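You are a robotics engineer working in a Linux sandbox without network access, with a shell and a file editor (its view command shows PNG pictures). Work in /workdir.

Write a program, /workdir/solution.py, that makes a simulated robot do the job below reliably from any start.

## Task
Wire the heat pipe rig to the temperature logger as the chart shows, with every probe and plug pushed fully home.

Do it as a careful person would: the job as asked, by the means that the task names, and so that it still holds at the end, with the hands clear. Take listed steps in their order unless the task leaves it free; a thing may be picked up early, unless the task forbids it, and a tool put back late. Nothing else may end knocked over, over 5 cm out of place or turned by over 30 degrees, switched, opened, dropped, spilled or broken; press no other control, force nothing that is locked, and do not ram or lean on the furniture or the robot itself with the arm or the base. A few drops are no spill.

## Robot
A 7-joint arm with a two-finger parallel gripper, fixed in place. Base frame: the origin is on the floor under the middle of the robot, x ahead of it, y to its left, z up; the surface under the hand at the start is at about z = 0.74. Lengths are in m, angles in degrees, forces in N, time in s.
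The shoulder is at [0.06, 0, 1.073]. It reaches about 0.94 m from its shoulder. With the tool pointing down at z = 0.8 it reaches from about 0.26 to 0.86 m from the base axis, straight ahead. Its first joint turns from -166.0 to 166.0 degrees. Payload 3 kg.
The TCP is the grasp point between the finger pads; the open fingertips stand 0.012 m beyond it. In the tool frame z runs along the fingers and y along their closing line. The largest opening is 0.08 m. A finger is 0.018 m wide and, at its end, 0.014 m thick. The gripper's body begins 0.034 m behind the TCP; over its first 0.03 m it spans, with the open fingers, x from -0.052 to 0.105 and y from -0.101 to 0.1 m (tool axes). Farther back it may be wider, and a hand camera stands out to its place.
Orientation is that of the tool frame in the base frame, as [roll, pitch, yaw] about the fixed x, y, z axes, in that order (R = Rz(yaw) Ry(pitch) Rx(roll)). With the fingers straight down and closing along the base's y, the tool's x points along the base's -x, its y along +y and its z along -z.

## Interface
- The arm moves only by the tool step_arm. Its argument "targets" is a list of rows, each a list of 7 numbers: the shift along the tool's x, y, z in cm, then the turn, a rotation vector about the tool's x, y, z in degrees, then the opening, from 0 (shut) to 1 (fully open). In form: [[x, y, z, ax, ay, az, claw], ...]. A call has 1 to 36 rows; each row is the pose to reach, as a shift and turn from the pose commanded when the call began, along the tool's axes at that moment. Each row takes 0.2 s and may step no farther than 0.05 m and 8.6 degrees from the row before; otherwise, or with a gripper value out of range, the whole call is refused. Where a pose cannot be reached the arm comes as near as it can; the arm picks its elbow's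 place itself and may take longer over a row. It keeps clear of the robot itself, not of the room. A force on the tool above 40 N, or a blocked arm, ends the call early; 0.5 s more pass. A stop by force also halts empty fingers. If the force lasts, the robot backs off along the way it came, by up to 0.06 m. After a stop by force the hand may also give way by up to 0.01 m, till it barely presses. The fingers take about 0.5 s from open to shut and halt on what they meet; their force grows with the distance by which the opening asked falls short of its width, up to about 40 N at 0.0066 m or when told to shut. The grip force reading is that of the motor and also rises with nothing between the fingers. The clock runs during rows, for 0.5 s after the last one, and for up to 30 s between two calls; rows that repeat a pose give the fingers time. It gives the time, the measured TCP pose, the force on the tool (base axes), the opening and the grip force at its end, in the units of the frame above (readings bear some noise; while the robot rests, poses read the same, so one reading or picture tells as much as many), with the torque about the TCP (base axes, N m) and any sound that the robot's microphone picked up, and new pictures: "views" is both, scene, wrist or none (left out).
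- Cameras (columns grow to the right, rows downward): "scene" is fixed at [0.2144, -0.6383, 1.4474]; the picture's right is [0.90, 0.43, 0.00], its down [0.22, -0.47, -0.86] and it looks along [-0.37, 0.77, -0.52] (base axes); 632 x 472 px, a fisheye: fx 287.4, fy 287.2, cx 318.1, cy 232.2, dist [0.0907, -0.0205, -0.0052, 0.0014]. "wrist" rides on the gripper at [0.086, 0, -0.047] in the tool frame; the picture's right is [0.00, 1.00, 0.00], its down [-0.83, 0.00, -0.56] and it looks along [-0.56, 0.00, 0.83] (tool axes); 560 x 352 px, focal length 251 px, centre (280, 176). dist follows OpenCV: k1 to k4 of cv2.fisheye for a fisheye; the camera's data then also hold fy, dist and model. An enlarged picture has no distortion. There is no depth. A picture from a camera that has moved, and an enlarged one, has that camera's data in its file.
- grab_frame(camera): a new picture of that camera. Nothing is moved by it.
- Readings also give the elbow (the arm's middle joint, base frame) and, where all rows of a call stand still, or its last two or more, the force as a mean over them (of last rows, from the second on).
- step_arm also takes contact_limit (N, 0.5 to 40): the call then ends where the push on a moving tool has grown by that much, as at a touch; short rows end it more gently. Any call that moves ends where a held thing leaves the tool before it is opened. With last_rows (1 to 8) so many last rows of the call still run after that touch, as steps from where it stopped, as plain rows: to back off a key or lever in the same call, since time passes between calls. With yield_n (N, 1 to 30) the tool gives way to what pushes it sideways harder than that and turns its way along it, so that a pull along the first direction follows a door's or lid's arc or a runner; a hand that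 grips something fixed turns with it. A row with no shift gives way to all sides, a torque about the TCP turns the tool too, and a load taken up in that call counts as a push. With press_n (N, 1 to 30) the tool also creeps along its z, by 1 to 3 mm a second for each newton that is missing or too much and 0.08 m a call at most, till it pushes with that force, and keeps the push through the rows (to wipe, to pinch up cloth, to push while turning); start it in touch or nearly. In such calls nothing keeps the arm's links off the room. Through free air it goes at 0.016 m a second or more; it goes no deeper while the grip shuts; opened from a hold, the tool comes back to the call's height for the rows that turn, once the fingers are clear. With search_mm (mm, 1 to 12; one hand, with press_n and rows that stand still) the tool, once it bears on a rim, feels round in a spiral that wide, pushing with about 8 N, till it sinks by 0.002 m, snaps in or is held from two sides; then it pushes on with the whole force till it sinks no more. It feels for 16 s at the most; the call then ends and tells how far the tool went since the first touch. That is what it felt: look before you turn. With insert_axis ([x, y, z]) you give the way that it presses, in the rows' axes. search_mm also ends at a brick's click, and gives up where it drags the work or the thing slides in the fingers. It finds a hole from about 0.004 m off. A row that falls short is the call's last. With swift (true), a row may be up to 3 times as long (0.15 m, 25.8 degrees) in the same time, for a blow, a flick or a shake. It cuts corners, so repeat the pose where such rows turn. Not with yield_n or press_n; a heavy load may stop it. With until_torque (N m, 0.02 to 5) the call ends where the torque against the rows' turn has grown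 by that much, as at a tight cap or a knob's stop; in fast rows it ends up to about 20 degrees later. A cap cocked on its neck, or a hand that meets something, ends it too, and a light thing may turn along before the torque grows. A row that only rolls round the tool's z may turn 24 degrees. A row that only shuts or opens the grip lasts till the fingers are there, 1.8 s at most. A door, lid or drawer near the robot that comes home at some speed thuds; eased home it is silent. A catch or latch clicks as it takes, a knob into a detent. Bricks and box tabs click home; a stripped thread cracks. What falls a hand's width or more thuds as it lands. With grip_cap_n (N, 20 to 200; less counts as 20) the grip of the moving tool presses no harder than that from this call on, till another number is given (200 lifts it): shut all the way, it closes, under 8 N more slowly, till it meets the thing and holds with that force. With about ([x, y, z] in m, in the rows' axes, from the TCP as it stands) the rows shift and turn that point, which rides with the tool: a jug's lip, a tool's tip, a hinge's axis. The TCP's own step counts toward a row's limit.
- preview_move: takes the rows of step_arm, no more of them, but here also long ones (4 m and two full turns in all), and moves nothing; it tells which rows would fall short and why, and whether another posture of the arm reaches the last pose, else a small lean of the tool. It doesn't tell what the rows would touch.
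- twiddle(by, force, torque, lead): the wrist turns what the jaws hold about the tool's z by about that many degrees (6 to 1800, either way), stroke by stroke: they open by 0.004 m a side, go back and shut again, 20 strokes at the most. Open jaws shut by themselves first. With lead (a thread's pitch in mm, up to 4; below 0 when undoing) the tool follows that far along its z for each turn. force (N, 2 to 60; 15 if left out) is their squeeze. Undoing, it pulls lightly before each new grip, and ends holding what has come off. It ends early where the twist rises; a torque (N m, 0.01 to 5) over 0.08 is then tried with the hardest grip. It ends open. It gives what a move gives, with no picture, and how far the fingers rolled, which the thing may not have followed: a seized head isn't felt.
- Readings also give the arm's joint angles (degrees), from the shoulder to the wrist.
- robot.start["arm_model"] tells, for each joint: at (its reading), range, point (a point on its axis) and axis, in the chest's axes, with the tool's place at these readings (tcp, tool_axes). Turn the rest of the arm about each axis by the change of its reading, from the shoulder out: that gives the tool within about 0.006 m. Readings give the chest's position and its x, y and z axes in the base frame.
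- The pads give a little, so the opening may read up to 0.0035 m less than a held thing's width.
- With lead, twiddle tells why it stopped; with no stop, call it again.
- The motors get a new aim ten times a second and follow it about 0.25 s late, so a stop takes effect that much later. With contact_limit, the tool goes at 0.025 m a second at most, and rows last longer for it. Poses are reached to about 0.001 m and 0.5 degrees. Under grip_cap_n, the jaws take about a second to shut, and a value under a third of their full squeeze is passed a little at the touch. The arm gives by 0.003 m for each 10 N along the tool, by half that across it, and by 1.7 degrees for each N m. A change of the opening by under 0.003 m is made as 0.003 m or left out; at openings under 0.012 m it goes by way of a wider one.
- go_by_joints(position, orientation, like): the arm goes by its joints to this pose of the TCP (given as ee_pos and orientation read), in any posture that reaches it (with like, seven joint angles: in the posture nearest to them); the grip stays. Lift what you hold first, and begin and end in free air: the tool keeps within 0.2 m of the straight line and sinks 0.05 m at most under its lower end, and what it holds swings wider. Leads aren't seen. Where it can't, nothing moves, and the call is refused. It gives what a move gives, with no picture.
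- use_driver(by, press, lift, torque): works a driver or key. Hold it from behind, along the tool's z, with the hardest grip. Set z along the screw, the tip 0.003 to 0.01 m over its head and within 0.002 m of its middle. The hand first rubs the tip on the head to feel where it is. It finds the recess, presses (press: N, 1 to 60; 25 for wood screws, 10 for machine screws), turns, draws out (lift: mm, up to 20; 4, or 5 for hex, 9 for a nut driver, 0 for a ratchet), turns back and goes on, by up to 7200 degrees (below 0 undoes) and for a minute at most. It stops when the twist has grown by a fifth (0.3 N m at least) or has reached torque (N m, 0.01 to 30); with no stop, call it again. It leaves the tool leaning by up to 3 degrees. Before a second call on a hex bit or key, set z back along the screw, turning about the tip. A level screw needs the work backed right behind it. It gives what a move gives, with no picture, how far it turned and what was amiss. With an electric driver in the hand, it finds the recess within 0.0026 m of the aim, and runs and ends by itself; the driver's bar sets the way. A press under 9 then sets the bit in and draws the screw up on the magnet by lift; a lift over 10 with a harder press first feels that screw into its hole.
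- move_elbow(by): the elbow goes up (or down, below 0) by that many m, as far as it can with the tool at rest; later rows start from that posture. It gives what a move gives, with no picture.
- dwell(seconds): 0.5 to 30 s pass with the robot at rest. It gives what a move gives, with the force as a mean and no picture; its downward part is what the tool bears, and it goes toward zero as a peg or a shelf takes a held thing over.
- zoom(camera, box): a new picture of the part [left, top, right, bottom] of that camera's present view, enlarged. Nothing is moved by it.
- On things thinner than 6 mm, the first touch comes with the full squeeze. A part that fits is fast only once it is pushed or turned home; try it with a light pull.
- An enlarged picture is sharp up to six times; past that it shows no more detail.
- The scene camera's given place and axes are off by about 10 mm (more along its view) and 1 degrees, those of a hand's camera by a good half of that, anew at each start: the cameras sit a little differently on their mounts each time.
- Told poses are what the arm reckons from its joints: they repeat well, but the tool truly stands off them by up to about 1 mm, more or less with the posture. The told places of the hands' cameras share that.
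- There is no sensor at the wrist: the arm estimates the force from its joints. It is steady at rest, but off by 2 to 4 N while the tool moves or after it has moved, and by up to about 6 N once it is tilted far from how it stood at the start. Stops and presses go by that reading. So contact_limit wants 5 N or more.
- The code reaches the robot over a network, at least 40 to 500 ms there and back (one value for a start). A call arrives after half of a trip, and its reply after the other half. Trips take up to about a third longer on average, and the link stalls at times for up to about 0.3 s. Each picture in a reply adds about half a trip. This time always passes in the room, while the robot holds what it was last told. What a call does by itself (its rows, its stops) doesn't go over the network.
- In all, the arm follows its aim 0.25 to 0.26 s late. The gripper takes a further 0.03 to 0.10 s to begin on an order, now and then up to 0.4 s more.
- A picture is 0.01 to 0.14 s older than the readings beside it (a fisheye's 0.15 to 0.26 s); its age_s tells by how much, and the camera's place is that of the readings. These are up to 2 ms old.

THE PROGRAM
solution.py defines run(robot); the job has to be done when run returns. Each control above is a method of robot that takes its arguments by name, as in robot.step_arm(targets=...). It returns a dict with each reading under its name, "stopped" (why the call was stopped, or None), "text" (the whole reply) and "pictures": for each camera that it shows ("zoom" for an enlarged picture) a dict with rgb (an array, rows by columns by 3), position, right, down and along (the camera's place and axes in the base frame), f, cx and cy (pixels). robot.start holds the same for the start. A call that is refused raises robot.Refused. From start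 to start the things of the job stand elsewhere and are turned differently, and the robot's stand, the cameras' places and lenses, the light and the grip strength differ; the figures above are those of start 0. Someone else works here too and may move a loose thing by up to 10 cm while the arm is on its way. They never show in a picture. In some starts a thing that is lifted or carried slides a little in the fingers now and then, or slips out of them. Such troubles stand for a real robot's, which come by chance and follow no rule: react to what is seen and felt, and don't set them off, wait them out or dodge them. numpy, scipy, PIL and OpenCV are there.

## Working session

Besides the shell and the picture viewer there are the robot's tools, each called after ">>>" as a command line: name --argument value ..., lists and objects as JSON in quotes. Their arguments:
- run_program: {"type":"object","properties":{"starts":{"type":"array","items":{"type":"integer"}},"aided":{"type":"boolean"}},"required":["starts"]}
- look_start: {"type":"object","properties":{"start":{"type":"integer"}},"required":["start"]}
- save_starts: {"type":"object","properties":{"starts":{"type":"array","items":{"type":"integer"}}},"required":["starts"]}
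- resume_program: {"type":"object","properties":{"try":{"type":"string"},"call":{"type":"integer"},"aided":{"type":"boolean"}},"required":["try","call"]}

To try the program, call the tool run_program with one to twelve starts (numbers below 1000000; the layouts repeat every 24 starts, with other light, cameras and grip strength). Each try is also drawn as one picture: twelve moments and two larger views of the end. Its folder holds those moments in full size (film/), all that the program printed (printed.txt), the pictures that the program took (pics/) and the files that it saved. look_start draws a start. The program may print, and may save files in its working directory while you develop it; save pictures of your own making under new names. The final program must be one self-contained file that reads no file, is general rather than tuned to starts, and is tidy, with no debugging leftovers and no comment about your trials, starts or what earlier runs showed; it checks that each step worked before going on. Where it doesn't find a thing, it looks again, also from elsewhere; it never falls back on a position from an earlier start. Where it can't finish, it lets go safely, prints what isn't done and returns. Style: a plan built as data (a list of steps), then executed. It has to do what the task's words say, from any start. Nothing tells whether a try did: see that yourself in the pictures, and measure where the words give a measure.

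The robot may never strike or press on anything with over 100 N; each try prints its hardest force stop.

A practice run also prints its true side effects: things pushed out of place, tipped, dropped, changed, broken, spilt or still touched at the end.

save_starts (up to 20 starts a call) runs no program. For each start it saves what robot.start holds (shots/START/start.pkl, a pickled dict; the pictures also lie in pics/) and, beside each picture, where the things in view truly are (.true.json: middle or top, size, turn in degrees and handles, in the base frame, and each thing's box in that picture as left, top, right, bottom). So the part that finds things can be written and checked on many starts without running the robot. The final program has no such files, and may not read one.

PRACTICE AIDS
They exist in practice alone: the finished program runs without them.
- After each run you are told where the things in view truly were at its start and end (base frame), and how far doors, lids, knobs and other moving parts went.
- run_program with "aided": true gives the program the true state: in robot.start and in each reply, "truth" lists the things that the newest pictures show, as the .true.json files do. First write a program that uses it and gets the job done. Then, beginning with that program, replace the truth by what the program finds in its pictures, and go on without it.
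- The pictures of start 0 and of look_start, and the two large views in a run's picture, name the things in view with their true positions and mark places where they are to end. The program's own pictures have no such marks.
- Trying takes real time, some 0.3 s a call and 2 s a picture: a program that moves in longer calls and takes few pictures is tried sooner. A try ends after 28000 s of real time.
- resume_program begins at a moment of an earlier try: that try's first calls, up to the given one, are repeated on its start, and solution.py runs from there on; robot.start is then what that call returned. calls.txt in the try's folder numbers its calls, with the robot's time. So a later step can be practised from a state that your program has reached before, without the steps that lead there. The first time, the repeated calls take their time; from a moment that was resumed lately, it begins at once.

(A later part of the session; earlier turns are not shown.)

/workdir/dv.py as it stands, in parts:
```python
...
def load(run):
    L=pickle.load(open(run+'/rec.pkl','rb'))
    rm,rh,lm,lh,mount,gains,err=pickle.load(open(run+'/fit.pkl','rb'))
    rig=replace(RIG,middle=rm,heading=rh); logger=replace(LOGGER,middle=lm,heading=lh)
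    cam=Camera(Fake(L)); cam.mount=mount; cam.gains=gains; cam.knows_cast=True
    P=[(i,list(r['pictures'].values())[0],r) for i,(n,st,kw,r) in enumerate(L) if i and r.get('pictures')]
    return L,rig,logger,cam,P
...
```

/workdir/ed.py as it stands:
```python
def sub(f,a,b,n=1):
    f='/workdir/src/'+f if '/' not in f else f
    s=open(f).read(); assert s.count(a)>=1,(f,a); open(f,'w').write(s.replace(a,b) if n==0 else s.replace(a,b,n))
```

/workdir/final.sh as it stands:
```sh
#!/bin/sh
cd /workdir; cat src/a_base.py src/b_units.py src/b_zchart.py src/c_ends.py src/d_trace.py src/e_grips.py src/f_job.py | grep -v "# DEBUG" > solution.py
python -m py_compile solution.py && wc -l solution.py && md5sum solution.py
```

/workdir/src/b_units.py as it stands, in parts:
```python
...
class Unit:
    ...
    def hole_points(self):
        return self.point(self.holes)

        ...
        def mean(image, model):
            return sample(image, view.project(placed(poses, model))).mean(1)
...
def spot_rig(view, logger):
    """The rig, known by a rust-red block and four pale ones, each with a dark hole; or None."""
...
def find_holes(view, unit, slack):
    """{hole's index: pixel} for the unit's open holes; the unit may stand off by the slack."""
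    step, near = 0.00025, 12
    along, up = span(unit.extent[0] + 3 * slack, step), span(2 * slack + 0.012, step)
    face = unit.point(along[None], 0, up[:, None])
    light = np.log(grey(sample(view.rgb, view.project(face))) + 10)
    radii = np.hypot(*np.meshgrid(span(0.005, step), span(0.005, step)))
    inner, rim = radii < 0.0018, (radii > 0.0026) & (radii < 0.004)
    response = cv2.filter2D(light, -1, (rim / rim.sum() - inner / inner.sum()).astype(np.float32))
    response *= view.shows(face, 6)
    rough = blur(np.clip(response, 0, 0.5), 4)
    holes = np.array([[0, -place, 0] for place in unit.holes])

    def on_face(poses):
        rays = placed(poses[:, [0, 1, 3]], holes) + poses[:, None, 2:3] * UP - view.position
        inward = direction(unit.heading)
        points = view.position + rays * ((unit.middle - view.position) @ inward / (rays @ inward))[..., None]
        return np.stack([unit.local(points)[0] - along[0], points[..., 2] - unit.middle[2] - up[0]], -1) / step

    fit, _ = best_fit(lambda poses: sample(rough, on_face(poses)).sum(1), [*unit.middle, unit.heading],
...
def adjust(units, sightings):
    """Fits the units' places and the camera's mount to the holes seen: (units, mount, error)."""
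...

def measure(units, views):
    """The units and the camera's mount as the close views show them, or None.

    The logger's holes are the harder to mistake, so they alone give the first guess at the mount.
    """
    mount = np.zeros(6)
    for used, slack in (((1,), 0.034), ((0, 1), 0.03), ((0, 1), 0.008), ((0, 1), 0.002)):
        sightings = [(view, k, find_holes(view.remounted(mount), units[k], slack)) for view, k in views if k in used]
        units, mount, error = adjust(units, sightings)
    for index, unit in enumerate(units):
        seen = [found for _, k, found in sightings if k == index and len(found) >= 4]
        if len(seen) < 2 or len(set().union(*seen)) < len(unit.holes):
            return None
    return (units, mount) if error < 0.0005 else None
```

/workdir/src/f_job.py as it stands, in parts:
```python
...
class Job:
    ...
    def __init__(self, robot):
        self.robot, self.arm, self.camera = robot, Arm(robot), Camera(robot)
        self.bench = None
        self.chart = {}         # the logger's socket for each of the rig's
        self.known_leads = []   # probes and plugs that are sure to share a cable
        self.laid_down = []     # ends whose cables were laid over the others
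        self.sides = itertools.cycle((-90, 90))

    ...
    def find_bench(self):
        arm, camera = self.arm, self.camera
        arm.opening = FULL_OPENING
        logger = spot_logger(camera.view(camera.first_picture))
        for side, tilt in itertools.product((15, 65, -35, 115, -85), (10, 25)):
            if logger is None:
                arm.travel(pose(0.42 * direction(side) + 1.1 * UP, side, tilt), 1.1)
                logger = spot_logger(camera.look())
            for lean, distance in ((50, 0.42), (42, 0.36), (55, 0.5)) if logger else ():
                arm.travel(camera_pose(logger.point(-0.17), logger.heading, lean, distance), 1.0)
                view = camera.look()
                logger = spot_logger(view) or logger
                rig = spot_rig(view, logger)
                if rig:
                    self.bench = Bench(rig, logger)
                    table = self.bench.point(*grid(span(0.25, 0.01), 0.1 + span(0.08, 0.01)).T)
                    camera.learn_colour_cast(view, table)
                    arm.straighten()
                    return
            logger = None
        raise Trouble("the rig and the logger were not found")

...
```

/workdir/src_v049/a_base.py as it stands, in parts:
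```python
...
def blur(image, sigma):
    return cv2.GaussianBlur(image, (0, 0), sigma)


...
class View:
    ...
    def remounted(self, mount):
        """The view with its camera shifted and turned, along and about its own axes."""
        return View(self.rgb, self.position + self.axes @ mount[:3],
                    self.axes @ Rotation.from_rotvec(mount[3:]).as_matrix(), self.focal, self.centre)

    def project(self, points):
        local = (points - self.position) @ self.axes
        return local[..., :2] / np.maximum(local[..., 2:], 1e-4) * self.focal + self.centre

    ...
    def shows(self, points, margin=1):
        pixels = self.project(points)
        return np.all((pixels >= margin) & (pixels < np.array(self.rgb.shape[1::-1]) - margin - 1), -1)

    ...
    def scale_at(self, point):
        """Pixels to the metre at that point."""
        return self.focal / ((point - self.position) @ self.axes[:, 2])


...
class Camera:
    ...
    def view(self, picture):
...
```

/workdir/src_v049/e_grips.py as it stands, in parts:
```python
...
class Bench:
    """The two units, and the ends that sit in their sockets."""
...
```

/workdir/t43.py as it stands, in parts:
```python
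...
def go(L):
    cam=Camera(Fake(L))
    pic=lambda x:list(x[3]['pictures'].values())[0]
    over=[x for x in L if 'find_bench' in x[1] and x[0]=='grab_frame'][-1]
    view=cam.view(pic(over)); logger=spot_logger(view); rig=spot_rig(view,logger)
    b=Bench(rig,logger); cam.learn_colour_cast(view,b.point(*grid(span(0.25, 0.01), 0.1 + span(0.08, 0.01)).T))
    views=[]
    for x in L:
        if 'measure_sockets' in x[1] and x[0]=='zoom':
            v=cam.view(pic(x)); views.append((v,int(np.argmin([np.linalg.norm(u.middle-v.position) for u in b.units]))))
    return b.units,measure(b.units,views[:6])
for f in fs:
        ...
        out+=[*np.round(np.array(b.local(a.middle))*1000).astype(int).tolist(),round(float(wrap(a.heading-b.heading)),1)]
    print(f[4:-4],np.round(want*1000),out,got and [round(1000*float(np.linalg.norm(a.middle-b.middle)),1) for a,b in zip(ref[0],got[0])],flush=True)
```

```bash
cd /workdir && cat > t44.py <<'E'
from dv import *
import dv
exec(open('t43.py').read().split("for f in fs:")[0].split("[part::2]\n")[1])
oa=dv.adjust
def adj(units,s):
    r=oa(units,s)
    hs=[u.hole_points() for u in r[0]]
    print('   ',[(k,len(f),round(float(np.mean([1000*np.linalg.norm(v.remounted(r[1]).project(hs[k][i])-p)/v.scale_at(hs[k][i]) for i,p in f.items()] or [0])),1)) for v,k,f in s],np.round(r[1]*1000),round(r[0][0].middle[2],4),round(r[2],5))
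    return r
dv.adjust=adj
for s in sys.argv[1:]:
    print(s); go(pickle.load(open(f'cal/{s}.pkl','rb')))
E
python t44.py 9 42 60 62 2 21 23 25 | cut -c1-220
```

```text
9
    [(1, 9, 0.5), (1, 9, 0.4)] [  3. -14.   4.  -4.  -1.  -8.] 0.7873 0.00034
    [(1, 9, 1.1), (1, 9, 0.8), (0, 5, 18.6), (0, 4, 16.2), (0, 5, 14.6), (0, 5, 18.3)] [ 2. -9.  2.  7.  7. -5.] 0.7901 0.00879
    [(1, 9, 0.5), (1, 9, 0.6), (0, 4, 0.5), (0, 4, 6.5), (0, 4, 7.0), (0, 5, 1.4)] [ -1. -23.  11.  -9.  14. -10.] 0.7778 0.00264
    [(1, 9, 0.5), (1, 9, 0.6), (0, 4, 0.7), (0, 4, 1.3), (0, 4, 1.7), (0, 4, 2.2)] [ -2. -31.  15.  -9.  20. -18.] 0.7694 0.00092
42
    [(1, 9, 1.0), (1, 9, 0.7)] [  36.  216. -135.  -53.    1.  -94.] 1.0535 0.00072
    [(1, 8, 0.0), (1, 9, 0.1), (0, 5, 1.9), (0, 0, 0.0), (0, 4, 3.5), (0, 4, 1.6)] [  -9.  171. -155. -336.   -8.  -82.] 1.0706 0.00198
    [(1, 2, 2.2), (1, 9, 0.5), (0, 3, 0.8), (0, 0, 0.0), (0, 2, 1.0), (0, 2, 4.3)] [   4.  109. -110. -307.  -76.  -81.] 0.9851 0.00129
    [(1, 2, 0.4), (1, 8, 0.2), (0, 3, 0.2), (0, 2, 1.1), (0, 2, 0.7), (0, 3, 0.4)] [   3.  103. -107. -326.  -77.  -89.] 0.9821 0.00038
60
    [(1, 8, 0.9), (1, 9, 0.6)] [  39.  190. -118.  -39.    5. -120.] 1.0334 0.00073
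    [(1, 8, -0.0), (1, 9, -0.5), (0, 5, 1.8), (0, 0, 0.0), (0, 5, 4.1), (0, 3, 3.6)] [  -4.  230. -164. -246.   38. -145.] 1.1131 0.00227
    [(1, 3, 0.5), (1, 9, -0.0), (0, 5, 0.1), (0, 0, 0.0), (0, 4, 0.5), (0, 2, 0.4)] [ -10.  196. -153. -242.   12. -124.] 1.077 0.00027
    [(1, 2, 0.4), (1, 9, 0.1), (0, 5, 0.3), (0, 0, 0.0), (0, 3, 1.9), (0, 2, 1.9)] [  -4.  152. -128. -251.   -8.  -97.] 1.0264 0.00076
62
    [(1, 9, 1.2), (1, 9, 0.6)] [  50.  196. -121.  -33.    7. -114.] 1.0357 0.00084
    [(1, 8, 1.7), (1, 7, 0.9), (0, 5, 0.6), (0, 0, 0.0), (0, 3, 1.3), (0, 3, 6.4)] [   5.  195. -170. -116.  -15.  -15.] 1.0801 0.00211
    [(1, 6, 0.4), (1, 5, 0.4), (0, 3, 0.2), (0, 0, 0.0), (0, 2, 0.8), (0, 2, 8.2)] [   3.   81.  -81. -105.  -10.   -8.] 0.9364 0.00197
    [(1, 7, 0.5), (1, 5, 0.5), (0, 3, 0.4), (0, 0, 0.0), (0, 2, 0.7), (0, 2, 2.6)] [   2.   55.  -64. -108.   -5.  -13.] 0.9054 0.00076
2
    [(1, 8, 2.5), (1, 9, 3.2)] [  39.    8.  -16.  -29.    3. -126.] 0.8123 0.00309
    [(1, 7, 4.8), (1, 9, 3.4), (0, 5, 3.1), (0, 4, -0.1), (0, 4, 8.5), (0, 5, 1.3)] [  50.  187. -103. -114.    2. -139.] 1.0248 0.00354
    [(1, 4, 0.1), (1, 7, -0.0), (0, 4, 2.1), (0, 0, 0.0), (0, 2, 2.1), (0, 5, 0.6)] [  -3.  162. -134. -351.  -24. -128.] 1.0656 0.00126
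    [(1, 1, 0.2), (1, 8, 0.2), (0, 2, 1.1), (0, 0, 0.0), (0, 2, 1.5), (0, 4, 1.0)] [ -12.   91.  -84. -335.   -3. -130.] 0.9771 0.00076
21
    [(1, 9, 1.9), (1, 6, 3.1)] [-40.   0. -23.  29.  -2. 106.] 0.805 0.00248
    [(1, 7, 3.3), (1, 7, 5.7), (0, 4, 30.8), (0, 4, 15.4), (0, 4, 7.1), (0, 5, 6.7)] [-17.   8. -31. -30.  -3.   0.] 0.8344 0.00979
    [(1, 8, 3.6), (1, 7, 1.3), (0, 3, 5.6), (0, 3, 4.3), (0, 3, 2.1), (0, 2, 3.2)] [ -8.  -8. -18. -69. -33.  30.] 0.8214 0.00278
    [(1, 5, 2.0), (1, 7, 1.0), (0, 3, 4.1), (0, 3, 0.4), (0, 3, 3.0), (0, 2, 1.8)] [-15. -13. -17. -89. -22.  48.] 0.8202 0.00173
23
    [(1, 9, 0.5), (1, 9, 1.0)] [ -45.  241. -131.  -25.   -5.   85.] 1.0705 0.00077
    [(1, 8, -0.1), (1, 9, 0.6), (0, 3, -0.3), (0, 0, 0.0), (0, 4, -0.8), (0, 4, 6.3)] [  -4.  282. -177. -181.   24.    3.] 1.1663 0.00195
    [(1, 5, 0.4), (1, 6, 0.5), (0, 3, 1.3), (0, 0, 0.0), (0, 3, 0.9), (0, 3, 0.6)] [  -8.  192. -128. -115.   39.    7.] 1.0492 0.00066
    [(1, 7, 0.3), (1, 7, 0.3), (0, 2, 1.2), (0, 0, 0.0), (0, 2, 0.2), (0, 4, 0.6)] [  -8.  182. -121.  -98.   21.   13.] 1.0343 0.00043
25
    [(1, 8, 0.9), (1, 9, 0.6)] [  41.  202. -126.  -41.    6. -137.] 1.0435 0.00069
    [(1, 7, -0.0), (1, 9, -0.3), (0, 5, 2.7), (0, 0, 0.0), (0, 5, 3.2), (0, 4, 5.5)] [ -11.  264. -183. -174.  109. -206.] 1.1334 0.00259
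    [(1, 2, 0.2), (1, 9, 0.0), (0, 2, 1.9), (0, 0, 0.0), (0, 4, 0.8), (0, 2, 0.4)] [ -36.  234. -189. -101.    1. -150.] 1.0873 0.00072
    [(1, 0, 0.0), (1, 9, 0.2), (0, 3, 0.4), (0, 0, 0.0), (0, 2, 1.1), (0, 3, 0.9)] [ -18.  173. -157.  -38.  -67. -102.] 1.0004 0.00045
```

```bash
cd /workdir && python - <<'E'
from ed import sub
sub('b_units.py','''    response *= view.shows(face, 6)
    rough = blur(np.clip(response, 0, 0.5), 4)
''','''    soft, ring = blur(light, 3), (np.abs(radii - 0.0047) < step / 2).astype(np.uint8)
    enclosed = cv2.erode(soft, ring) - soft         # tells holes from the strokes of letters
    shown = view.shows(face, 6)
    response, rough = response * shown, blur(np.clip(enclosed, 0, 0.3) * shown, 4)
''')
sub('b_units.py','''def measure(units, views):
    """The units and the camera's mount as the close views show them, or None.

    The logger's holes are the harder to mistake, so they alone give the first guess at the mount.
    """
    mount = np.zeros(6)
    for used, slack in (((1,), 0.034), ((0, 1), 0.03), ((0, 1), 0.008), ((0, 1), 0.002)):
        sightings = [(view, k, find_holes(view.remounted(mount), units[k], slack)) for view, k in views if k in used]
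        units, mount, error = adjust(units, sightings)
''','''def measure(units, views, overview):
    """The units and the camera's mount as the close views show them, or None.

    The logger's holes give a first guess at the mount, with which the rig is placed anew in the overview.
    """
    (rig, logger), mount, _ = adjust(units, [(view, k, find_holes(view, units[k], 0.036)) for view, k in views if k])
    units = [spot_rig(overview.remounted(mount), logger) or rig, logger]
    for slack in (0.016, 0.006, 0.002):
        sightings = [(view, k, find_holes(view.remounted(mount), units[k], slack)) for view, k in views]
        units, mount, error = adjust(units, sightings)
''')
sub('f_job.py','measure(units, views)','measure(units, views, self.overview)')
sub('f_job.py','''        self.bench = None
''','''        self.bench = None
        self.overview = None    # the view in which it was found
''')
sub('f_job.py','''                    self.bench = Bench(rig, logger)
''','''                    self.bench, self.overview = Bench(rig, logger), view
''')
E
sed -i 's/measure(b.units,views\[:6\])/measure(b.units,views[:6],view)/' t43.py
time python t44.py 9 42 60 62 2 21 23 25 100 | cut -c1-220
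```

```text
9
    [(1, 9, 0.0), (1, 9, 0.0)] [ 2. -1. -4. -9.  1. -3.] 0.7817 3e-05
    [(1, 9, 0.1), (1, 9, 0.1), (0, 5, 0.3), (0, 5, 0.7), (0, 5, 0.1), (0, 5, 0.6)] [ 1. -2. -3. -8.  7. -8.] 0.7807 0.00026
    [(1, 9, 0.1), (1, 9, 0.1), (0, 5, 0.3), (0, 5, 0.7), (0, 5, 0.1), (0, 5, 0.6)] [ 1. -2. -3. -8.  7. -8.] 0.7807 0.00026
    [(1, 9, 0.1), (1, 9, 0.1), (0, 5, 0.3), (0, 5, 0.7), (0, 5, 0.1), (0, 5, 0.6)] [ 1. -2. -3. -8.  7. -8.] 0.7807 0.00026
42
    [(1, 9, 0.0), (1, 9, 0.0)] [ -2.   1. -20.   4.  -5.  -7.] 0.7807 4e-05
    [(1, 9, 0.1), (1, 9, 0.1), (0, 5, 0.2), (0, 5, 0.1), (0, 5, 0.1), (0, 5, 0.2)] [ -0.   2. -21.   4.  -8.  -7.] 0.7827 0.00011
    [(1, 9, 0.1), (1, 9, 0.1), (0, 5, 0.2), (0, 5, 0.1), (0, 5, 0.1), (0, 5, 0.2)] [ -0.   2. -21.   4.  -8.  -7.] 0.7826 0.00011
    [(1, 9, 0.1), (1, 9, 0.1), (0, 5, 0.2), (0, 5, 0.1), (0, 5, 0.1), (0, 5, 0.2)] [ -0.   2. -21.   4.  -8.  -7.] 0.7826 0.00011
60
    [(1, 9, 0.0), (1, 9, 0.0)] [ 1. -0.  4. -2. -3. -7.] 0.7827 3e-05
    [(1, 9, 0.0), (1, 9, 0.1), (0, 5, 0.1), (0, 5, 0.1), (0, 5, 0.1), (0, 5, 0.2)] [-0. -1.  4. -2.  3. -9.] 0.782 8e-05
    [(1, 9, 0.0), (1, 9, 0.1), (0, 5, 0.1), (0, 5, 0.1), (0, 5, 0.1), (0, 5, 0.2)] [-0. -1.  4. -2.  3. -9.] 0.782 8e-05
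    [(1, 9, 0.0), (1, 9, 0.1), (0, 5, 0.1), (0, 5, 0.1), (0, 5, 0.1), (0, 5, 0.2)] [-0. -1.  4. -2.  3. -9.] 0.782 8e-05
62
    [(1, 9, 0.1), (1, 9, 0.1)] [ 11.   2.   5.  -0.   1. -10.] 0.7821 0.0001
    [(1, 9, 0.2), (1, 9, 0.3), (0, 5, 0.2), (0, 5, 0.2), (0, 5, 0.1), (0, 5, 0.3)] [10.  2.  5. -1. -1. -6.] 0.7817 0.00019
    [(1, 9, 0.2), (1, 9, 0.3), (0, 5, 0.2), (0, 5, 0.2), (0, 5, 0.1), (0, 5, 0.3)] [10.  2.  5. -1. -1. -6.] 0.7817 0.00019
    [(1, 9, 0.2), (1, 9, 0.3), (0, 5, 0.2), (0, 5, 0.2), (0, 5, 0.1), (0, 5, 0.3)] [10.  2.  5. -1. -1. -6.] 0.7817 0.00019
2
    [(1, 9, 0.0), (1, 9, 0.0)] [ 1.  3. -6. -3. -2. -5.] 0.7804 3e-05
    [(1, 9, 0.1), (1, 9, 0.1), (0, 5, 0.2), (0, 5, 0.1), (0, 5, 0.1), (0, 5, 0.3)] [-0.  3. -7. -4. -1. -6.] 0.7817 0.00011
    [(1, 9, 0.1), (1, 9, 0.1), (0, 5, 0.2), (0, 5, 0.1), (0, 5, 0.1), (0, 5, 0.3)] [-0.  3. -7. -4. -1. -6.] 0.7817 0.00011
    [(1, 9, 0.1), (1, 9, 0.1), (0, 5, 0.2), (0, 5, 0.1), (0, 5, 0.1), (0, 5, 0.3)] [-0.  3. -7. -4. -1. -6.] 0.7817 0.00011
21
    [(1, 9, 0.0), (1, 9, 0.0)] [-4. -2.  7. 10. -4.  0.] 0.7835 3e-05
    [(1, 9, 0.1), (1, 9, 0.1), (0, 5, 0.1), (0, 5, 0.1), (0, 5, 0.1), (0, 5, 0.1)] [-6. -3.  8.  9.  5. -5.] 0.7817 7e-05
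    [(1, 9, 0.1), (1, 9, 0.1), (0, 5, 0.1), (0, 5, 0.1), (0, 5, 0.1), (0, 5, 0.1)] [-6. -3.  8.  9.  5. -5.] 0.7817 7e-05
    [(1, 9, 0.1), (1, 9, 0.1), (0, 5, 0.1), (0, 5, 0.1), (0, 5, 0.1), (0, 5, 0.1)] [-6. -3.  8.  9.  5. -5.] 0.7817 7e-05
23
    [(1, 9, 0.1), (1, 9, 0.1)] [-4.  6.  1.  2. -6. -4.] 0.7811 6e-05
    [(1, 9, 0.1), (1, 9, 0.1), (0, 5, 0.1), (0, 5, 0.1), (0, 5, 0.1), (0, 5, 0.1)] [-5.  7.  1.  3. -2. -5.] 0.7821 8e-05
    [(1, 9, 0.1), (1, 9, 0.1), (0, 5, 0.1), (0, 5, 0.1), (0, 5, 0.1), (0, 5, 0.1)] [-5.  7.  1.  3. -2. -5.] 0.7821 8e-05
    [(1, 9, 0.1), (1, 9, 0.1), (0, 5, 0.1), (0, 5, 0.1), (0, 5, 0.1), (0, 5, 0.1)] [-5.  7.  1.  3. -2. -5.] 0.7821 8e-05
25
    [(1, 9, 0.0), (1, 9, 0.0)] [  2.   2.  -1.  -3.  -6. -18.] 0.7812 4e-05
    [(1, 9, 0.1), (1, 9, 0.1), (0, 5, 0.2), (0, 5, 0.0), (0, 5, 0.1), (0, 5, 0.2)] [  1.   2.  -1.  -2.  -3. -20.] 0.7812 0.0001
    [(1, 9, 0.1), (1, 9, 0.1), (0, 5, 0.2), (0, 5, 0.0), (0, 5, 0.1), (0, 5, 0.2)] [  1.   2.  -1.  -2.  -3. -20.] 0.7812 0.0001
    [(1, 9, 0.1), (1, 9, 0.1), (0, 5, 0.2), (0, 5, 0.0), (0, 5, 0.1), (0, 5, 0.2)] [  1.   2.  -1.  -2.  -3. -20.] 0.7812 0.0001
100
    [(1, 9, 0.1), (1, 9, 0.1)] [-6. -3. 20.  5. -6.  1.] 0.784 6e-05
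    [(1, 9, 0.1), (1, 9, 0.2), (0, 5, 0.2), (0, 5, 0.1), (0, 4, 0.4), (0, 5, 0.2)] [-7. -4. 21.  6. -1. -3.] 0.7822 0.00015
    [(1, 9, 0.1), (1, 9, 0.2), (0, 5, 0.2), (0, 5, 0.1), (0, 4, 0.4), (0, 5, 0.2)] [-7. -4. 21.  6. -0. -3.] 0.7822 0.00015
    [(1, 9, 0.1), (1, 9, 0.2), (0, 5, 0.2), (0, 5, 0.1), (0, 4, 0.4), (0, 5, 0.2)] [-7. -4. 21.  6. -0. -3.] 0.7822 0.00015
real	0m46.287s
user	0m38.637s
sys	0m7.496s
```

```bash
cd /workdir && python - <<'E'
s=open('t43.py').read()
s=s.replace("for f in fs:","""oa=dv.adjust; ERR=[]
def adj(u,s):
    r=oa(u,s); ERR.append(r[2]); return r
dv.adjust=adj
for f in fs:""").replace("    print(f[4:-4],np.round(want*1000),out,","    print(f[4:-4],round(ERR[-5]*1000,2),np.round(want[:3]*1000),out,")
open('t45.py','w').write(s)
E
(OMP_NUM_THREADS=1 python t45.py 0 1 > v/o0.txt 2>&1 &  OMP_NUM_THREADS=1 python t45.py 1 1 > v/o1.txt 2>&1; wait); cat v/o0.txt v/o1.txt | cut -c1-100
```

```text
0 0.07 [  2.   5. -30.] [29, -52, 3.9, -10, 4, 0.9] [0.0, 0.0]
3 0.09 [  3.   2. -22.] [18, 0, -3.0, -7, 4, 0.2] [0.1, 0.1]
7 0.13 [ -1.  -3. -23.] [4, -4, -1.1, -12, -2, 1.7] [0.0, 0.1]
9 0.26 [  0.  -2. -26.] [-7, -11, -1.7, -24, -4, -0.4] [0.1, 0.1]
cal/13.pkl SPOTFAIL [ -1.  -3.  30.  -1.  21. -11.] AttributeError("'NoneType' object has no attribu
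16 0.14 [ -2.  12. -29.] [-4, -11, -2.4, -22, 18, -1.1] None
cal/20.pkl SPOTFAIL [ 1.  1. 27. -1. -9. -1.] AttributeError("'NoneType' object has no attribute 'mi
22 0.11 [ 1.  0. 23.] [-6, -4, 1.6, 16, -5, -2.2] [0.0, 0.0]
24 0.14 [ -5.   4. -23.] [26, -37, -0.6, -15, 13, 1.4] [0.0, 0.0]
26 0.09 [ -7.  -2. -22.] [-7, -7, -1.7, -21, 0, 0.8] [0.0, 0.0]
28 0.15 [ 1. -3. 28.] [-4, 14, 2.0, 10, 7, -0.2] [0.0, 0.0]
30 0.05 [-2. -5. 27.] [-13, -11, 3.6, 15, -9, -5.4] [0.0, 0.0]
32 0.13 [ -9.  -1. -24.] [-10, -5, -1.9, -28, 2, -0.2] [0.1, 0.1]
34 0.18 [ 5.  4. 23.] [0, 8, 1.9, 15, 2, -1.9] [0.0, 0.0]
36 0.25 [ 5.  2. 24.] [-45, -42, 9.0, 5, -7, -2.3] [0.0, 0.0]
38 0.08 [  0.  -9. -27.] [14, -8, -2.2, -4, -9, 0.7] [0.0, 0.0]
40 0.07 [ 4.  7. 24.] [10, 21, 0.4, 16, 21, -0.1] [0.0, 0.0]
42 0.11 [-4.  1. 28.] [-13, -7, 1.5, 10, -8, -4.5] [0.1, 0.1]
44 0.09 [-4.  3. 27.] [-67, -77, -7.3, -1, 1, -3.0] [0.3, 0.3]
46 0.16 [  4.  15. -23.] [39, -20, -0.7, -11, 36, 2.6] [0.1, 0.1]
cal/48.pkl SPOTFAIL [ -3.  -2. -28.   3.  -2.  -8.] AttributeError("'NoneType' object has no attribu
53 0.13 [-2. -6. 26.] [-18, 2, 3.0, 5, -5, -2.1] [0.0, 0.0]
56 0.13 [ -0.  -0. -24.] [-1, -19, -0.1, -10, 2, 2.2] [0.0, 0.0]
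58 0.1 [-7.  5. 24.] [-16, 12, 0.5, -6, 15, -0.6] [0.0, 0.0]
60 0.08 [10. -7. 30.] [-4, -11, 2.4, 31, -7, -1.6] [0.0, 0.0]
62 0.19 [ -4.   1. -30.] [7, -24, -0.7, -6, 0, 0.8] [0.0, 0.1]
cal/66.pkl SPOTFAIL [ -4.  -1.  25.  -0.   2. -17.] AttributeError("'NoneType' object has no attribu
69 0.06 [  5.  -3. -28.] [6, -32, 0.9, 5, -10, 0.9] [0.0, 0.0]
73 0.06 [  1.  -6. -24.] [-1, -16, -1.3, -11, -11, -0.1] [0.0, 0.0]
82 0.15 [ 1. -9. 28.] [-9, -11, 3.7, 26, -15, -2.1] None
95 0.12 [-16.   0. -26.] [-19, -25, -0.8, -27, 4, -0.3] [0.1, 0.0]
98 0.13 [ 11.  12. -27.] [13, -6, -0.9, -7, 17, 1.3] [0.1, 0.1]
100 0.15 [ -8.  11. -28.] [18, -36, 5.8, -27, 10, 3.1] [0.1, 0.1]
cal/103.pkl SPOTFAIL [-3. -1. 27. -4. -2. -3.] AttributeError("'NoneType' object has no attribute 'm
2 0.11 [  1.  -3. -23.] [10, -20, -0.8, 5, -18, 0.9] [0.0, 0.0]
4 0.09 [ 5.  2. 27.] [-12, -8, 4.6, 13, -2, -2.4] [0.0, 0.0]
cal/8.pkl SPOTFAIL [ -5.   3. -30.  -6.   1.  -9.] AttributeError("'NoneType' object has no attribut
11 0.09 [ 5.  1. 29.] [-14, 1, 2.0, 12, -3, -2.3] [0.0, 0.0]
14 0.11 [ 12. -10.  23.] [-4, -19, 1.4, 27, -24, -4.6] [0.0, 0.0]
17 0.18 [  4.   1. -25.] [6, -28, 0.5, -3, 6, 1.2] [0.0, 0.0]
21 0.07 [ -3.   1. -29.] [-1, -14, 2.0, -18, 4, 2.2] [0.0, 0.0]
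23 0.08 [-1.  8. 23.] [-5, 0, 0.5, 11, 9, -2.3] [0.0, 0.0]
25 0.1 [  1.   7. -30.] [-2, -28, 0.4, -9, -1, 2.2] [0.0, 0.0]
27 0.12 [ -5.   4. -23.] [19, -42, 1.6, -18, 5, 1.3] [0.1, 0.1]
cal/29.pkl SPOTFAIL [-6. -9. 27.  1. 15. -0.] AttributeError("'NoneType' object has no attribute 'mi
31 0.12 [ -4.   3. -26.] [-3, -6, 0.9, -22, 7, 2.9] [0.1, 0.1]
33 0.12 [ 2.  2. 29.] [-9, -2, 1.9, 13, 1, -3.1] [0.0, 0.0]
35 0.08 [ -1.  -5. -23.] [9, -18, -2.0, 1, -12, -0.0] [0.0, 0.0]
cal/37.pkl SPOTFAIL [ 9. -4. 25. -2.  0. -4.] AttributeError("'NoneType' object has no attribute 'mi
39 0.11 [ -4.  -4. -24.] [-10, -19, 0.3, -18, 3, 1.6] [0.0, 0.0]
41 0.1 [ 5.  4. 27.] [8, 9, 0.5, 21, 14, -2.2] [0.0, 0.0]
cal/43.pkl SPOTFAIL [  6.  -6. -29. -20.   9.  -2.] AttributeError("'NoneType' object has no attribu
45 0.14 [-6. 10. 24.] [-11, 21, 0.2, -6, 23, -0.7] [0.0, 0.0]
47 0.08 [  4.   5. -26.] [28, -37, 1.0, -15, 15, 0.3] [0.0, 0.0]
49 0.09 [-4. -1. 28.] [-13, 4, 1.3, 6, 7, -1.7] [0.0, 0.0]
54 0.34 [12. -0. 29.] [1, 8, 2.4, 22, 0, -2.1] [0.0, 0.0]
57 0.23 [-2.  2. 30.] [-5, 8, 0.6, 14, 7, -2.7] [0.0, 0.0]
59 0.11 [  7.  -8. -23.] [11, -6, -1.6, -5, -7, 0.6] [0.0, 0.0]
61 0.11 [-2.  2. 23.] [-20, 0, 1.9, -2, 7, -0.9] [0.0, 0.0]
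cal/63.pkl SPOTFAIL [ -1. -13. -30.  -2.  -3.   9.] AttributeError("'NoneType' object has no attribu
67 0.1 [  4.   1. -23.] [-6, -23, 2.3, -10, -1, 2.3] [0.1, 0.1]
cal/71.pkl SPOTFAIL [  3. -12.  29. -13.  11.   8.] AttributeError("'NoneType' object has no attribu
78 0.21 [-7. -5. 28.] [-17, -17, 1.8, 11, -15, -3.0] [0.0, 0.0]
84 0.11 [  3. -12. -23.] [5, -24, -0.9, -2, -23, 0.6] [0.0, 0.0]
97 0.06 [  3.  12. -24.] [19, -41, 3.4, -18, 8, 2.1] [0.1, 0.1]
99 0.11 [-3.  6. 28.] [-15, -7, 2.0, 8, 5, -3.2] [0.0, 0.0]
101 0.14 [-12.  -2.  24.] [-21, -3, 1.6, -1, -7, -3.1] [0.1, 0.1]
106 0.07 [ 2.  2. 25.] [-6, -11, 2.9, 20, -1, -3.1] [0.0, 0.0]
```

```bash
cd /workdir && sed -i 's/return (units, mount) if error < 0.0005 else None/return (units, mount) if error < 0.0008 else None/' src/b_units.py && cat runs/049_start99/printed.txt | cut -c1-900; cat sv.py; cat lg.py
```

```text
The chart reads: HEATER to SUPPLY, A to CH 2, B to CH 1, C to CH 4, D to CH 3
[t-90 p0.0]moved r ; margins [171.  12.   4.   4.]; HEATER; margins [ 11.   5.   5. 194.]; [t-90 p0.0]moved r ; margins [  7.  12. 196.   7.]; [t-90 p0.0]Trying again: the fingers hold 0 mm instead of 30 mm.
margins [  5. 196.   5.  17.]; neighbour [t-90 p0.0]moved y 0.04; margins [ 50. 195.   5.   5.]; neighbour moved y 0.04; SUPPLY; margins [164.  51.   1.   1.]; Trying again: the fingers hold 17 mm instead of 16 mm.
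margins [166.  49.   1.   1.]; [t-90 p0.0]moved s ; Trying again: the arm was held up (stopped in row 4: the force on the tool passed its limit at 52 N (the readings are from after the stop); the commanded pose is now the measured one).
margins [165.   1.  25.   1.]; covered drag steel probe [-0.195  0.17 ] [-0.143  0.182] [-0.039  0.242] 0 0.0026
snag margins [168.   0.   0.  50.]; drag steel probe [-0.199  0.183] [-0.049  0.15 ] [0.064 0.263] 0 0.0048
margins [13. 29. 13. 25.]; A; covered drag yellow plug [0.162 0.103] [0.119 0.149] [0.032 0.172] 0 0.0026
CH 2; -> -1.2 18 S B; -> -1.8 18 S [t-90 p0.0]moved y ; margins [  1. 140.   1.]; moved y 0.07; margins [  6.   6. 147.]; moved y 0.07; margins [  4.   4. 147.]; moved y 0.07; margins [  4.   4. 143.]; moved y 0.07; margins [  6.   6. 146.]; CH 1; [t-90 p0.0]Trying again: the fingers hold 0 mm instead of 30 mm.
neighbour moved s 0.04; margins [16. 16.]; C; CH 4; D; [t-90 p0.0]moved y ; CH 3; HEATER:1.4/0.67 
-> 0.3 15  -> -1.0 26  -> -1.9 28  -> -0.6 35  -> -2.1 24  -> -0.4 35  -> -1.3 28  
All five leads are wired.
"""sv.py RUN FITRUN [lo hi cols scale]: the surveys of a run"""
from dv import *
from mont import montage
L=pickle.load(open('runs/'+sys.argv[1]+'/rec.pkl','rb'))
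fit='runs/'+sys.argv[2]
if not os.path.exists(fit+'/fit.pkl'): calib(fit)
rm,rh,lm,lh,mount,gains,_=pickle.load(open(fit+'/fit.pkl','rb'))
cam=Camera.__new__(Camera); cam.mount=mount; cam.gains=gains; cam.knows_cast=True
lo,hi,cols,sc=(list(map(float,sys.argv[3:]))+[0,99,2,0.6][len(sys.argv)-3:])
ks=[i for i,x in enumerate(L) if x[0]=='grab_frame' and 'panorama' in x[1]][int(lo):int(hi)]
ims=[cv2.resize(u8(pano(cam,L,k)[0].rgb[::-1,::-1][200:920,230:1680])[:,:,::-1],None,fx=sc,fy=sc,interpolation=cv2.INTER_AREA) for k in ks]
cv2.imwrite('v/a.png',montage(ims,int(cols),[str(k) for k in ks]))
"""lg.py RUN lo hi : one line per call"""
import sys,pickle,numpy as np
L=pickle.load(open(sys.argv[1]+'/rec.pkl','rb')); lo=int(sys.argv[2]); hi=int(sys.argv[3]) if len(sys.argv)>3 else len(L)
if lo<0: lo+=len(L)
skip=('run','send','go','move','call','look','zoom','look_at','travel','handle','connect')
for i in range(lo,min(hi,len(L))):
    n,st,kw,r=L[i]
    if n in('zoom','grab_frame') and 'panorama' in st and n=='zoom': continue
    s=f"{i} {n[:9]} {'>'.join(x for x in st if x not in skip)[-34:]}"
    if 'ee_pos' in r:
        s+=f" t{r['t']} {r['ee_pos']} {r['orientation']} F{r['contact_force']} w{r['grip_width']}"
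        if '-j' in sys.argv: s+=f" J{r['joint angles']}"
        for k in r:
            if k.startswith(('out of','heard','the tool went','mean')): s+=f" | {k[:14]}: {r[k]}"
        if r['stopped']: s+=' | '+r['stopped'][:90]
    print(s)
```

```bash
cd /workdir && cat src/c_ends.py src/d_trace.py
```

```text
# ---------------------------------------------------------------- probes and plugs

@dataclass(frozen=True)
class Kind:
    """A kind of end: a box with pins in front and a black boot behind, where the cable leaves."""
    name: str
    width: float
    pin: float
    pin_places: tuple
    body_colour: str
    cable_colour: str


PROBE = Kind("steel probe", 0.016, 0.014, (0.0,), "steel", "yellow")
YELLOW_PLUG = Kind("yellow plug", 0.024, 0.014, (-PIN_SPACING / 2, PIN_SPACING / 2), "yellow", "yellow")
RED_PLUG = Kind("red plug", 0.016, 0.010, (0.0,), "red", "red")
CABLE = Kind("cable", 0.004, 0.0, (), "", "")       # a piece of it, to drag an end by
NUMBER_OF = {PROBE: 4, YELLOW_PLUG: 4, RED_PLUG: 2}

CORNERS = grid([-1, 1], [-1, 1], [-1, 1])
EDGES = np.array([pair for pair in itertools.combinations(range(8), 2)
                  if np.sum(CORNERS[pair[0]] != CORNERS[pair[1]]) == 1])
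EDGE_FACES = CORNERS[EDGES].mean(1)


def lying(kind, centre, heading):
    return End(kind, np.r_[centre, heading, 0.0, 0.0])


def body_axes(angles):
    """Ahead, left and up, as columns, for (heading, pitch, roll); pitch lifts the pins."""
    return Rotation.from_euler("ZYX", np.asarray(angles) * [1, -1, 1], degrees=True).as_matrix()


@dataclass(frozen=True, eq=False)
class End:
    """A probe or plug as seen. Its state is its body's (x, y, z, heading, pitch, roll)."""
    kind: Kind
    state: np.ndarray
    score: float = 0.0

    @property
    def centre(self):
        return self.state[:3]

    @property
    def heading(self):
        return self.state[3]

    @property
    def slant(self):
        """Its pitch, where that is too much to be an error of sight."""
        return self.state[4] if abs(self.state[4]) >= 10 else 0.0

    @property
    def boot(self):
        return self.points([-BODY_LENGTH / 2 - BOOT_LENGTH, 0, 0])

    @property
    def bed(self):
        """Points of the table that it takes up, with a margin."""
        half_width = self.kind.width / 2 + 0.004
        return self.points(grid(np.linspace(-0.025, 0.03, 12), np.linspace(-half_width, half_width, 7), [0]))

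    def points(self, model):
        return self.centre + np.asarray(model) @ body_axes(self.state[3:]).T

    def overlaps(self, other):
        """Whether the two would have their bodies or their boots in one place."""
        boot = [-(BODY_LENGTH + BOOT_LENGTH) / 2, 0, 0]
        core = self.points(grid(span(0.012, 0.004), span(self.kind.width / 2 - 0.003, 0.002), [0]))
        return np.linalg.norm(self.points(boot) - other.points(boot)) < 0.007 or other.covers(core).mean() > 0.2

    def covers(self, points, beyond=0.0, beside=0.0):
        """Which points lie, seen from above, on the body or within these margins of it."""
        ahead, aside, _ = np.abs((points - self.centre) @ body_axes([self.heading, 0, 0])).T
        return (ahead < BODY_LENGTH / 2 + beyond) & (aside < self.kind.width / 2 + beside)

    def lies_as(self, other, slack=1):
        near = np.linalg.norm((self.centre - other.centre)[:2]) < 0.008 * slack
        return near and self.kind is other.kind and abs(wrap(self.heading - other.heading)) < 15 * slack

    def surroundings(self, margin):
        return self.centre + CORNERS * [margin, margin, BODY_HEIGHT]


class Sight:
    """What a view shows of leads: their colours and their edges."""

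    def __init__(self, view, spot, least_colour=0.75):
        self.view = view
        self.least_colour = least_colour    # the share of a body that has to show its colour; glare bleaches it
        self.millimetre = view.scale_at(spot) / 1000
        rgb = blur(view.rgb, max(0.6, 0.25 * self.millimetre))
        bright = rgb.max(-1)
        r, g, b = np.moveaxis(rgb, -1, 0)
        warm = ramp((r - b) / (r + 8), 0.17, 0.4) * ramp(r, 25, 45)
        yellow = warm * ramp((g - b) / np.maximum(r - b, 1), 0.3, 0.55)
        black = ramp(bright / np.percentile(bright[::4, ::4], 70), 0.5, 0.25)
        self.colours = {"yellow": yellow, "red": warm - yellow, "black": black, "steel": 1 - warm}
        light = np.log(np.maximum(rgb, 0) + 25)
        dx, dy = (cv2.Sobel(light, -1, *order, scale=self.millimetre / 8) for order in ((1, 0), (0, 1)))
        tensor = np.stack([(dx * dx).mean(-1), 2 * (dx * dy).mean(-1), (dy * dy).mean(-1)], -1)
        self.edges = tensor / (tensor[..., :1] + tensor[..., 2:] + 0.09 ** 2)
        self.colourless_edges = self.edges * self.shrunk(self.colours["steel"], 2)[..., None]

    def shrunk(self, image, millimetres):
        return cv2.erode(image, np.ones((int(millimetres * self.millimetre) | 1,) * 2, np.uint8))

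    def peaks(self, image, where):
        """The pixels where the image is higher than all around, the highest first."""
        found = where & (image == -self.shrunk(-image, 9))
        return np.argwhere(found)[np.argsort(-image[found]), ::-1]

    def pixels(self, states, model):
        """Where the model's points show, for a body in each of these states."""
        flat = np.reshape(model, (-1, 3)) if np.ndim(model) < 4 else np.reshape(model, (len(states), -1, 3))
        points = states[:, None, :3] + flat @ body_axes(states[:, 3:]).transpose(0, 2, 1)
        return self.view.project(points).reshape((len(states),) + np.shape(model)[-3:-1] + (2,))

    def share(self, colour, states, model):
        return sample(self.colours[colour], self.pixels(states, model))

    def sharpness(self, edges, states, lines):
        """How clear an edge runs along each of the model's lines."""
        ends = self.pixels(states, lines)
        run = ends[:, :, 1:] - ends[:, :, :1]
        x, y = np.moveaxis(run[:, :, 0] / (np.linalg.norm(run, axis=-1) + 1e-6), -1, 0)
        tensor = sample(edges, ends[:, :, :1] + run * np.linspace(0.05, 0.95, 7)[:, None]).mean(2)
        return tensor[..., 0] * y * y - tensor[..., 1] * x * y + tensor[..., 2] * x * x

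    def outline(self, kind, states):
        """The lines of the rounded body's twelve edges as seen, and how many faces show at each."""
        core = np.array([BODY_LENGTH, kind.width, BODY_HEIGHT]) / 2 - ROUNDING
        eye = np.einsum("ni,nij->nj", self.view.position - states[:, :3], body_axes(states[:, 3:]))
        faces_seen = np.sum(eye[:, None] * EDGE_FACES > core + ROUNDING, -1)
        grazing = np.cross(eye[:, None] - EDGE_FACES * core, EDGE_FACES == 0)
        grazing *= np.sign(np.sum(grazing * EDGE_FACES, -1, keepdims=True))
        outward = np.where(faces_seen[..., None] == 1, grazing, EDGE_FACES)
        outward = outward / (np.linalg.norm(outward, axis=-1, keepdims=True) + 1e-9)
        return (CORNERS * core)[EDGES] + ROUNDING * outward[:, :, None], faces_seen

    def score(self, kind, states):
        """How well an end of this kind in each of these states matches the picture, from 0 to 1."""
        lines, faces_seen = self.outline(kind, states)
        if kind is PROBE:       # its sides mirror the table, so the rim of its top face counts most
            edges, weights = self.colourless_edges, np.where(EDGE_FACES[:, 2] > 0, 1, 0.25) * (faces_seen > 0)
        else:
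            edges, weights = self.edges, np.choose(faces_seen, [0, 1, 0.15])
        weights = weights * np.where(EDGE_FACES[:, 0] == 0, 1.5, np.where(EDGE_FACES[:, 2] == 0, 0.4, 1))
        outline = np.sum(self.sharpness(edges, states, lines) * weights, 1) / weights.sum(1)
        front, rear = BODY_LENGTH / 2, -BODY_LENGTH / 2
        pins = self.sharpness(edges, states, [[[front + kind.pin * part, place + side, 0] for part in (0.5, 0.87)]
                                              for place in kind.pin_places for side in (-0.0012, 0.0012)])
        boot = self.share("black", states, grid(rear - np.array([0.003, 0.005, 0.007]), span(0.0015, 0.0015), [0.001]))
        cable = self.share(kind.cable_colour, states,
                           grid(rear - BOOT_LENGTH - np.array([0.003, 0.006]), span(0.001, 0.001), [0]))
        body = self.share(kind.body_colour, states,
                          grid(span(0.012, 0.004), np.linspace(-0.4, 0.4, 4) * kind.width, [0.003]))
        shape = 0.45 * outline + 0.15 * pins.mean(1) + 0.25 * boot.mean(1) + 0.15 * cable.max(1)
        return shape * ramp(body.mean(1), 0, self.least_colour)

    def shows_cable_on(self, end):
        """Whether a cable lies on the end's top: by its colour, or by its two rims where both are yellow."""
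        top = grid(span(0.01, 0.001), span(end.kind.width / 2 - 0.004, 0.001), [BODY_HEIGHT / 2])
        pixels = self.view.project(end.points(top))
        rgb = sample(blur(self.view.rgb, 0.4 * self.millimetre), pixels)
        foreign = vividness(rgb) * (sample(self.colours[end.kind.body_colour], pixels) < 0.3)
        if foreign.mean() > 0.04 or end.kind is not YELLOW_PLUG:
            return foreign.mean() > 0.04
        headings = np.arange(0, 180, 15.0)[:, None]
        lines = top[:, None, None] + direction(headings) * np.array([[-0.005], [0.005]])
        on_top = np.all(np.abs(lines[..., :2]) < [0.0121, 0.0071], (-1, -2))
        edges = self.edges * self.shrunk(self.colours["yellow"], 3)[..., None]
        rim, *other_rims = (self.sharpness(edges, end.state[None], (lines + apart * direction(headings + 90))[on_top])
                            for apart in (0, -0.005, -0.004, 0.004, 0.005))
        return np.minimum(rim, np.max(other_rims, 0)).max() > 0.45

    def fit(self, kind, state, *stages):
        """The best match near a state; a stage maps indices of the state to the offsets to try."""
        stages = [[stage.get(i, [0.0]) for i in range(6)] for stage in stages]
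        return End(kind, *best_fit(lambda states: self.score(kind, states), state, stages))

    def refit(self, end, table):
        """The end, found anew near its place; it may lie on something, or be tipped by its own cable."""
        fits = []
        for rise, pitch, leeway in ((0.0, 0, 0), (0.003, 0, 15), (0.008, 0, 15), (0.016, 0, 15),
                                    (0.004, -15, 5), (0.007, -27, 5)):
            height = table + BODY_HEIGHT / 2 + rise
            centre = self.view.on_level(self.view.project(end.centre), height) if rise > 0.005 else end.centre
            fit = self.fit(end.kind, [*centre[:2], height, end.heading, pitch, 0],
                           {0: span(0.007, 0.001), 1: span(0.007, 0.001), 3: span(6, 3)},
                           {0: span(0.001, 0.0005), 1: span(0.001, 0.0005), 3: span(3, 1), 4: span(leeway, 5)})
            fits.append((fit.score - 0.03 * (rise > 0) - 3 * rise, fit))
        return max(fits, key=lambda fit: fit[0])[1]

    def matches(self, height, allowed):
        """What may be ends on allowed places, with their axes at that height; the likeliest first."""
        by_cable = -self.shrunk(-blur(vividness(self.view.rgb), self.millimetre), 28) > 0.6
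        dark = -blur(np.log(np.maximum(self.view.rgb.max(-1), 0) + 15), 1.5 * self.millimetre)
        speck = dark + self.shrunk(-self.shrunk(dark, 14), 14)
        boots = self.peaks(speck, (speck > 0.25) & (self.colours["black"] > 0.3) & by_cable)
        seeds = [(kind, boots, (BODY_LENGTH + BOOT_LENGTH) / 2) for kind in (PROBE, YELLOW_PLUG, RED_PLUG)]
        for kind in (YELLOW_PLUG, RED_PLUG):
            patch = blur(self.colours[kind.body_colour], 5 * self.millimetre)
            seeds.append((kind, self.peaks(patch, patch > 0.7), 0.0))
        found, tries = [], grid(span(0.0015, 0.0015), span(0.0015, 0.0015), [0], np.arange(0, 360, 5.0), [0], [0])
        for kind, pixels, offset in seeds:
            spots = self.view.on_level(pixels, height)
            for spot in spots[allowed(spots)][:40]:
                states = tries + np.pad(spot + offset * direction(tries[:, 3]), ((0, 0), (0, 3)))
                scores = self.score(kind, states)
                if scores.max() > 0.25:
                    found.append(self.fit(kind, states[np.argmax(scores)],
                                          {0: span(0.004, 0.001), 1: span(0.004, 0.001), 3: span(12, 3)},
                                          {0: span(0.001, 0.0005), 1: span(0.001, 0.0005), 3: span(3, 1)}))
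        found = [end for end in found if allowed(end.centre)]
        return sorted(found, key=lambda end: -end.score - 0.1 * (end.kind is not PROBE))


# ---------------------------------------------------------------- following cables

def cable_map(sight, ends):
    """How likely a yellow cable runs at each pixel, in view or hidden under something."""
    hidden = sight.colours["red"].copy()
    for end in ends:
        box = CORNERS * [BODY_LENGTH / 2 + 0.006, end.kind.width / 2 + 0.001, BODY_HEIGHT / 2] - [0.004, 0, 0]
        cv2.fillConvexPoly(hidden, cv2.convexHull(sight.view.project(end.points(box)).astype(np.int32)), 1)
    return blur(np.maximum(sight.colours["yellow"], 0.7 * hidden), 0.7 * sight.millimetre)


def follow_cable(view, cables, level, start, targets):
    """For each target, the cost of the smoothest cable of a lead's length that leads to it."""
    step, turns = 0.004, span(18, 3)

    def outlet(end):
        """Where its cable seems to begin on the table, and how much of the cable that leaves out."""
        seen = view.on_level(view.project(end.boot), level)
        return seen, (end.boot - seen) @ direction(end.heading) + 0.25 * (end.boot[2] - level)

    origin, length = outlet(start)
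    offsets = grid(span(0.002, 0.001), span(15, 3))
    places = origin + offsets[:, :1] * direction(start.heading + 90)
    headings, costs = start.heading + 180 + offsets[:, 1], np.zeros(len(offsets))
    tolerance = 0.005 + 0.3 * (start.boot[2] - level)
    outlets, best = [outlet(target) for target in targets], np.full(len(targets), NO_CABLE)
    while length < CABLE_LENGTH + 0.08:
        length += step
        headings = (headings[:, None] + turns).ravel()
        places = np.repeat(places, len(turns), 0) + step * direction(headings)
        costs = (costs[:, None] + (turns / 9) ** 2).ravel() + 2.5 * ramp(sample(cables, view.project(places)), 0.8, 0.1)
        order = np.argsort(costs)
        cells = np.round(np.c_[places[order, :2] / 0.0015, headings[order] / 6]) @ [1e7, 1e3, 1]
        keep = order[np.sort(np.unique(cells, return_index=True)[1])][:1500]
        places, headings, costs = places[keep], headings[keep], costs[keep]
        for k, (target, (goal, extra)) in enumerate(zip(targets, outlets)):
            ahead, aside = (goal - places) @ direction(target.heading), (goal - places) @ direction(target.heading + 90)
            misfit = np.minimum(((length + ahead + extra - CABLE_LENGTH) / tolerance) ** 2, 25)
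            total = costs + misfit + (aside / 0.003) ** 2 + (wrap(headings - target.heading) / 20) ** 2
            best[k] = np.min(total[np.abs(ahead) < step], initial=best[k])
    return best


def cable_pieces(sight, end, level, length):
    """Pieces of the end's cable, from its boot on, as far as it is seen to run."""
    colour = blur(sight.colours[end.kind.cable_colour], sight.millimetre)
    place, heading, pieces = sight.view.on_level(sight.view.project(end.boot), level), end.heading + 180, []
    for _ in range(int(length / 0.005)):
        headings = heading + span(75 if len(pieces) < 6 else 27, 3)     # it may be kinked behind the boot
        ahead = place + direction(headings)[:, None] * np.array([[0.004], [0.008], [0.012]])
        shares = sample(colour, sight.view.project(ahead)).mean(1) - np.abs(headings - heading) / 150
        if shares.max() < 0.2:
            break
        heading = headings[np.argmax(shares)]
        place = place + 0.005 * direction(heading)
        pieces.append(lying(CABLE, place, heading + 180))
    return pieces


def pair_up(costs):
    """For each row, its column in the cheapest one-to-one pairing, and the cost of doing otherwise."""
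    def pairing(table):
        rows, columns = linear_sum_assignment(table)
        return columns, table[rows, columns].sum()

    columns, total = pairing(costs)
    margins = []
    for row, column in enumerate(columns):
        barred = costs.copy()
        barred[row, column] = 1e6
        margins.append(pairing(barred)[1] - total)
    return columns, np.array(margins)
```

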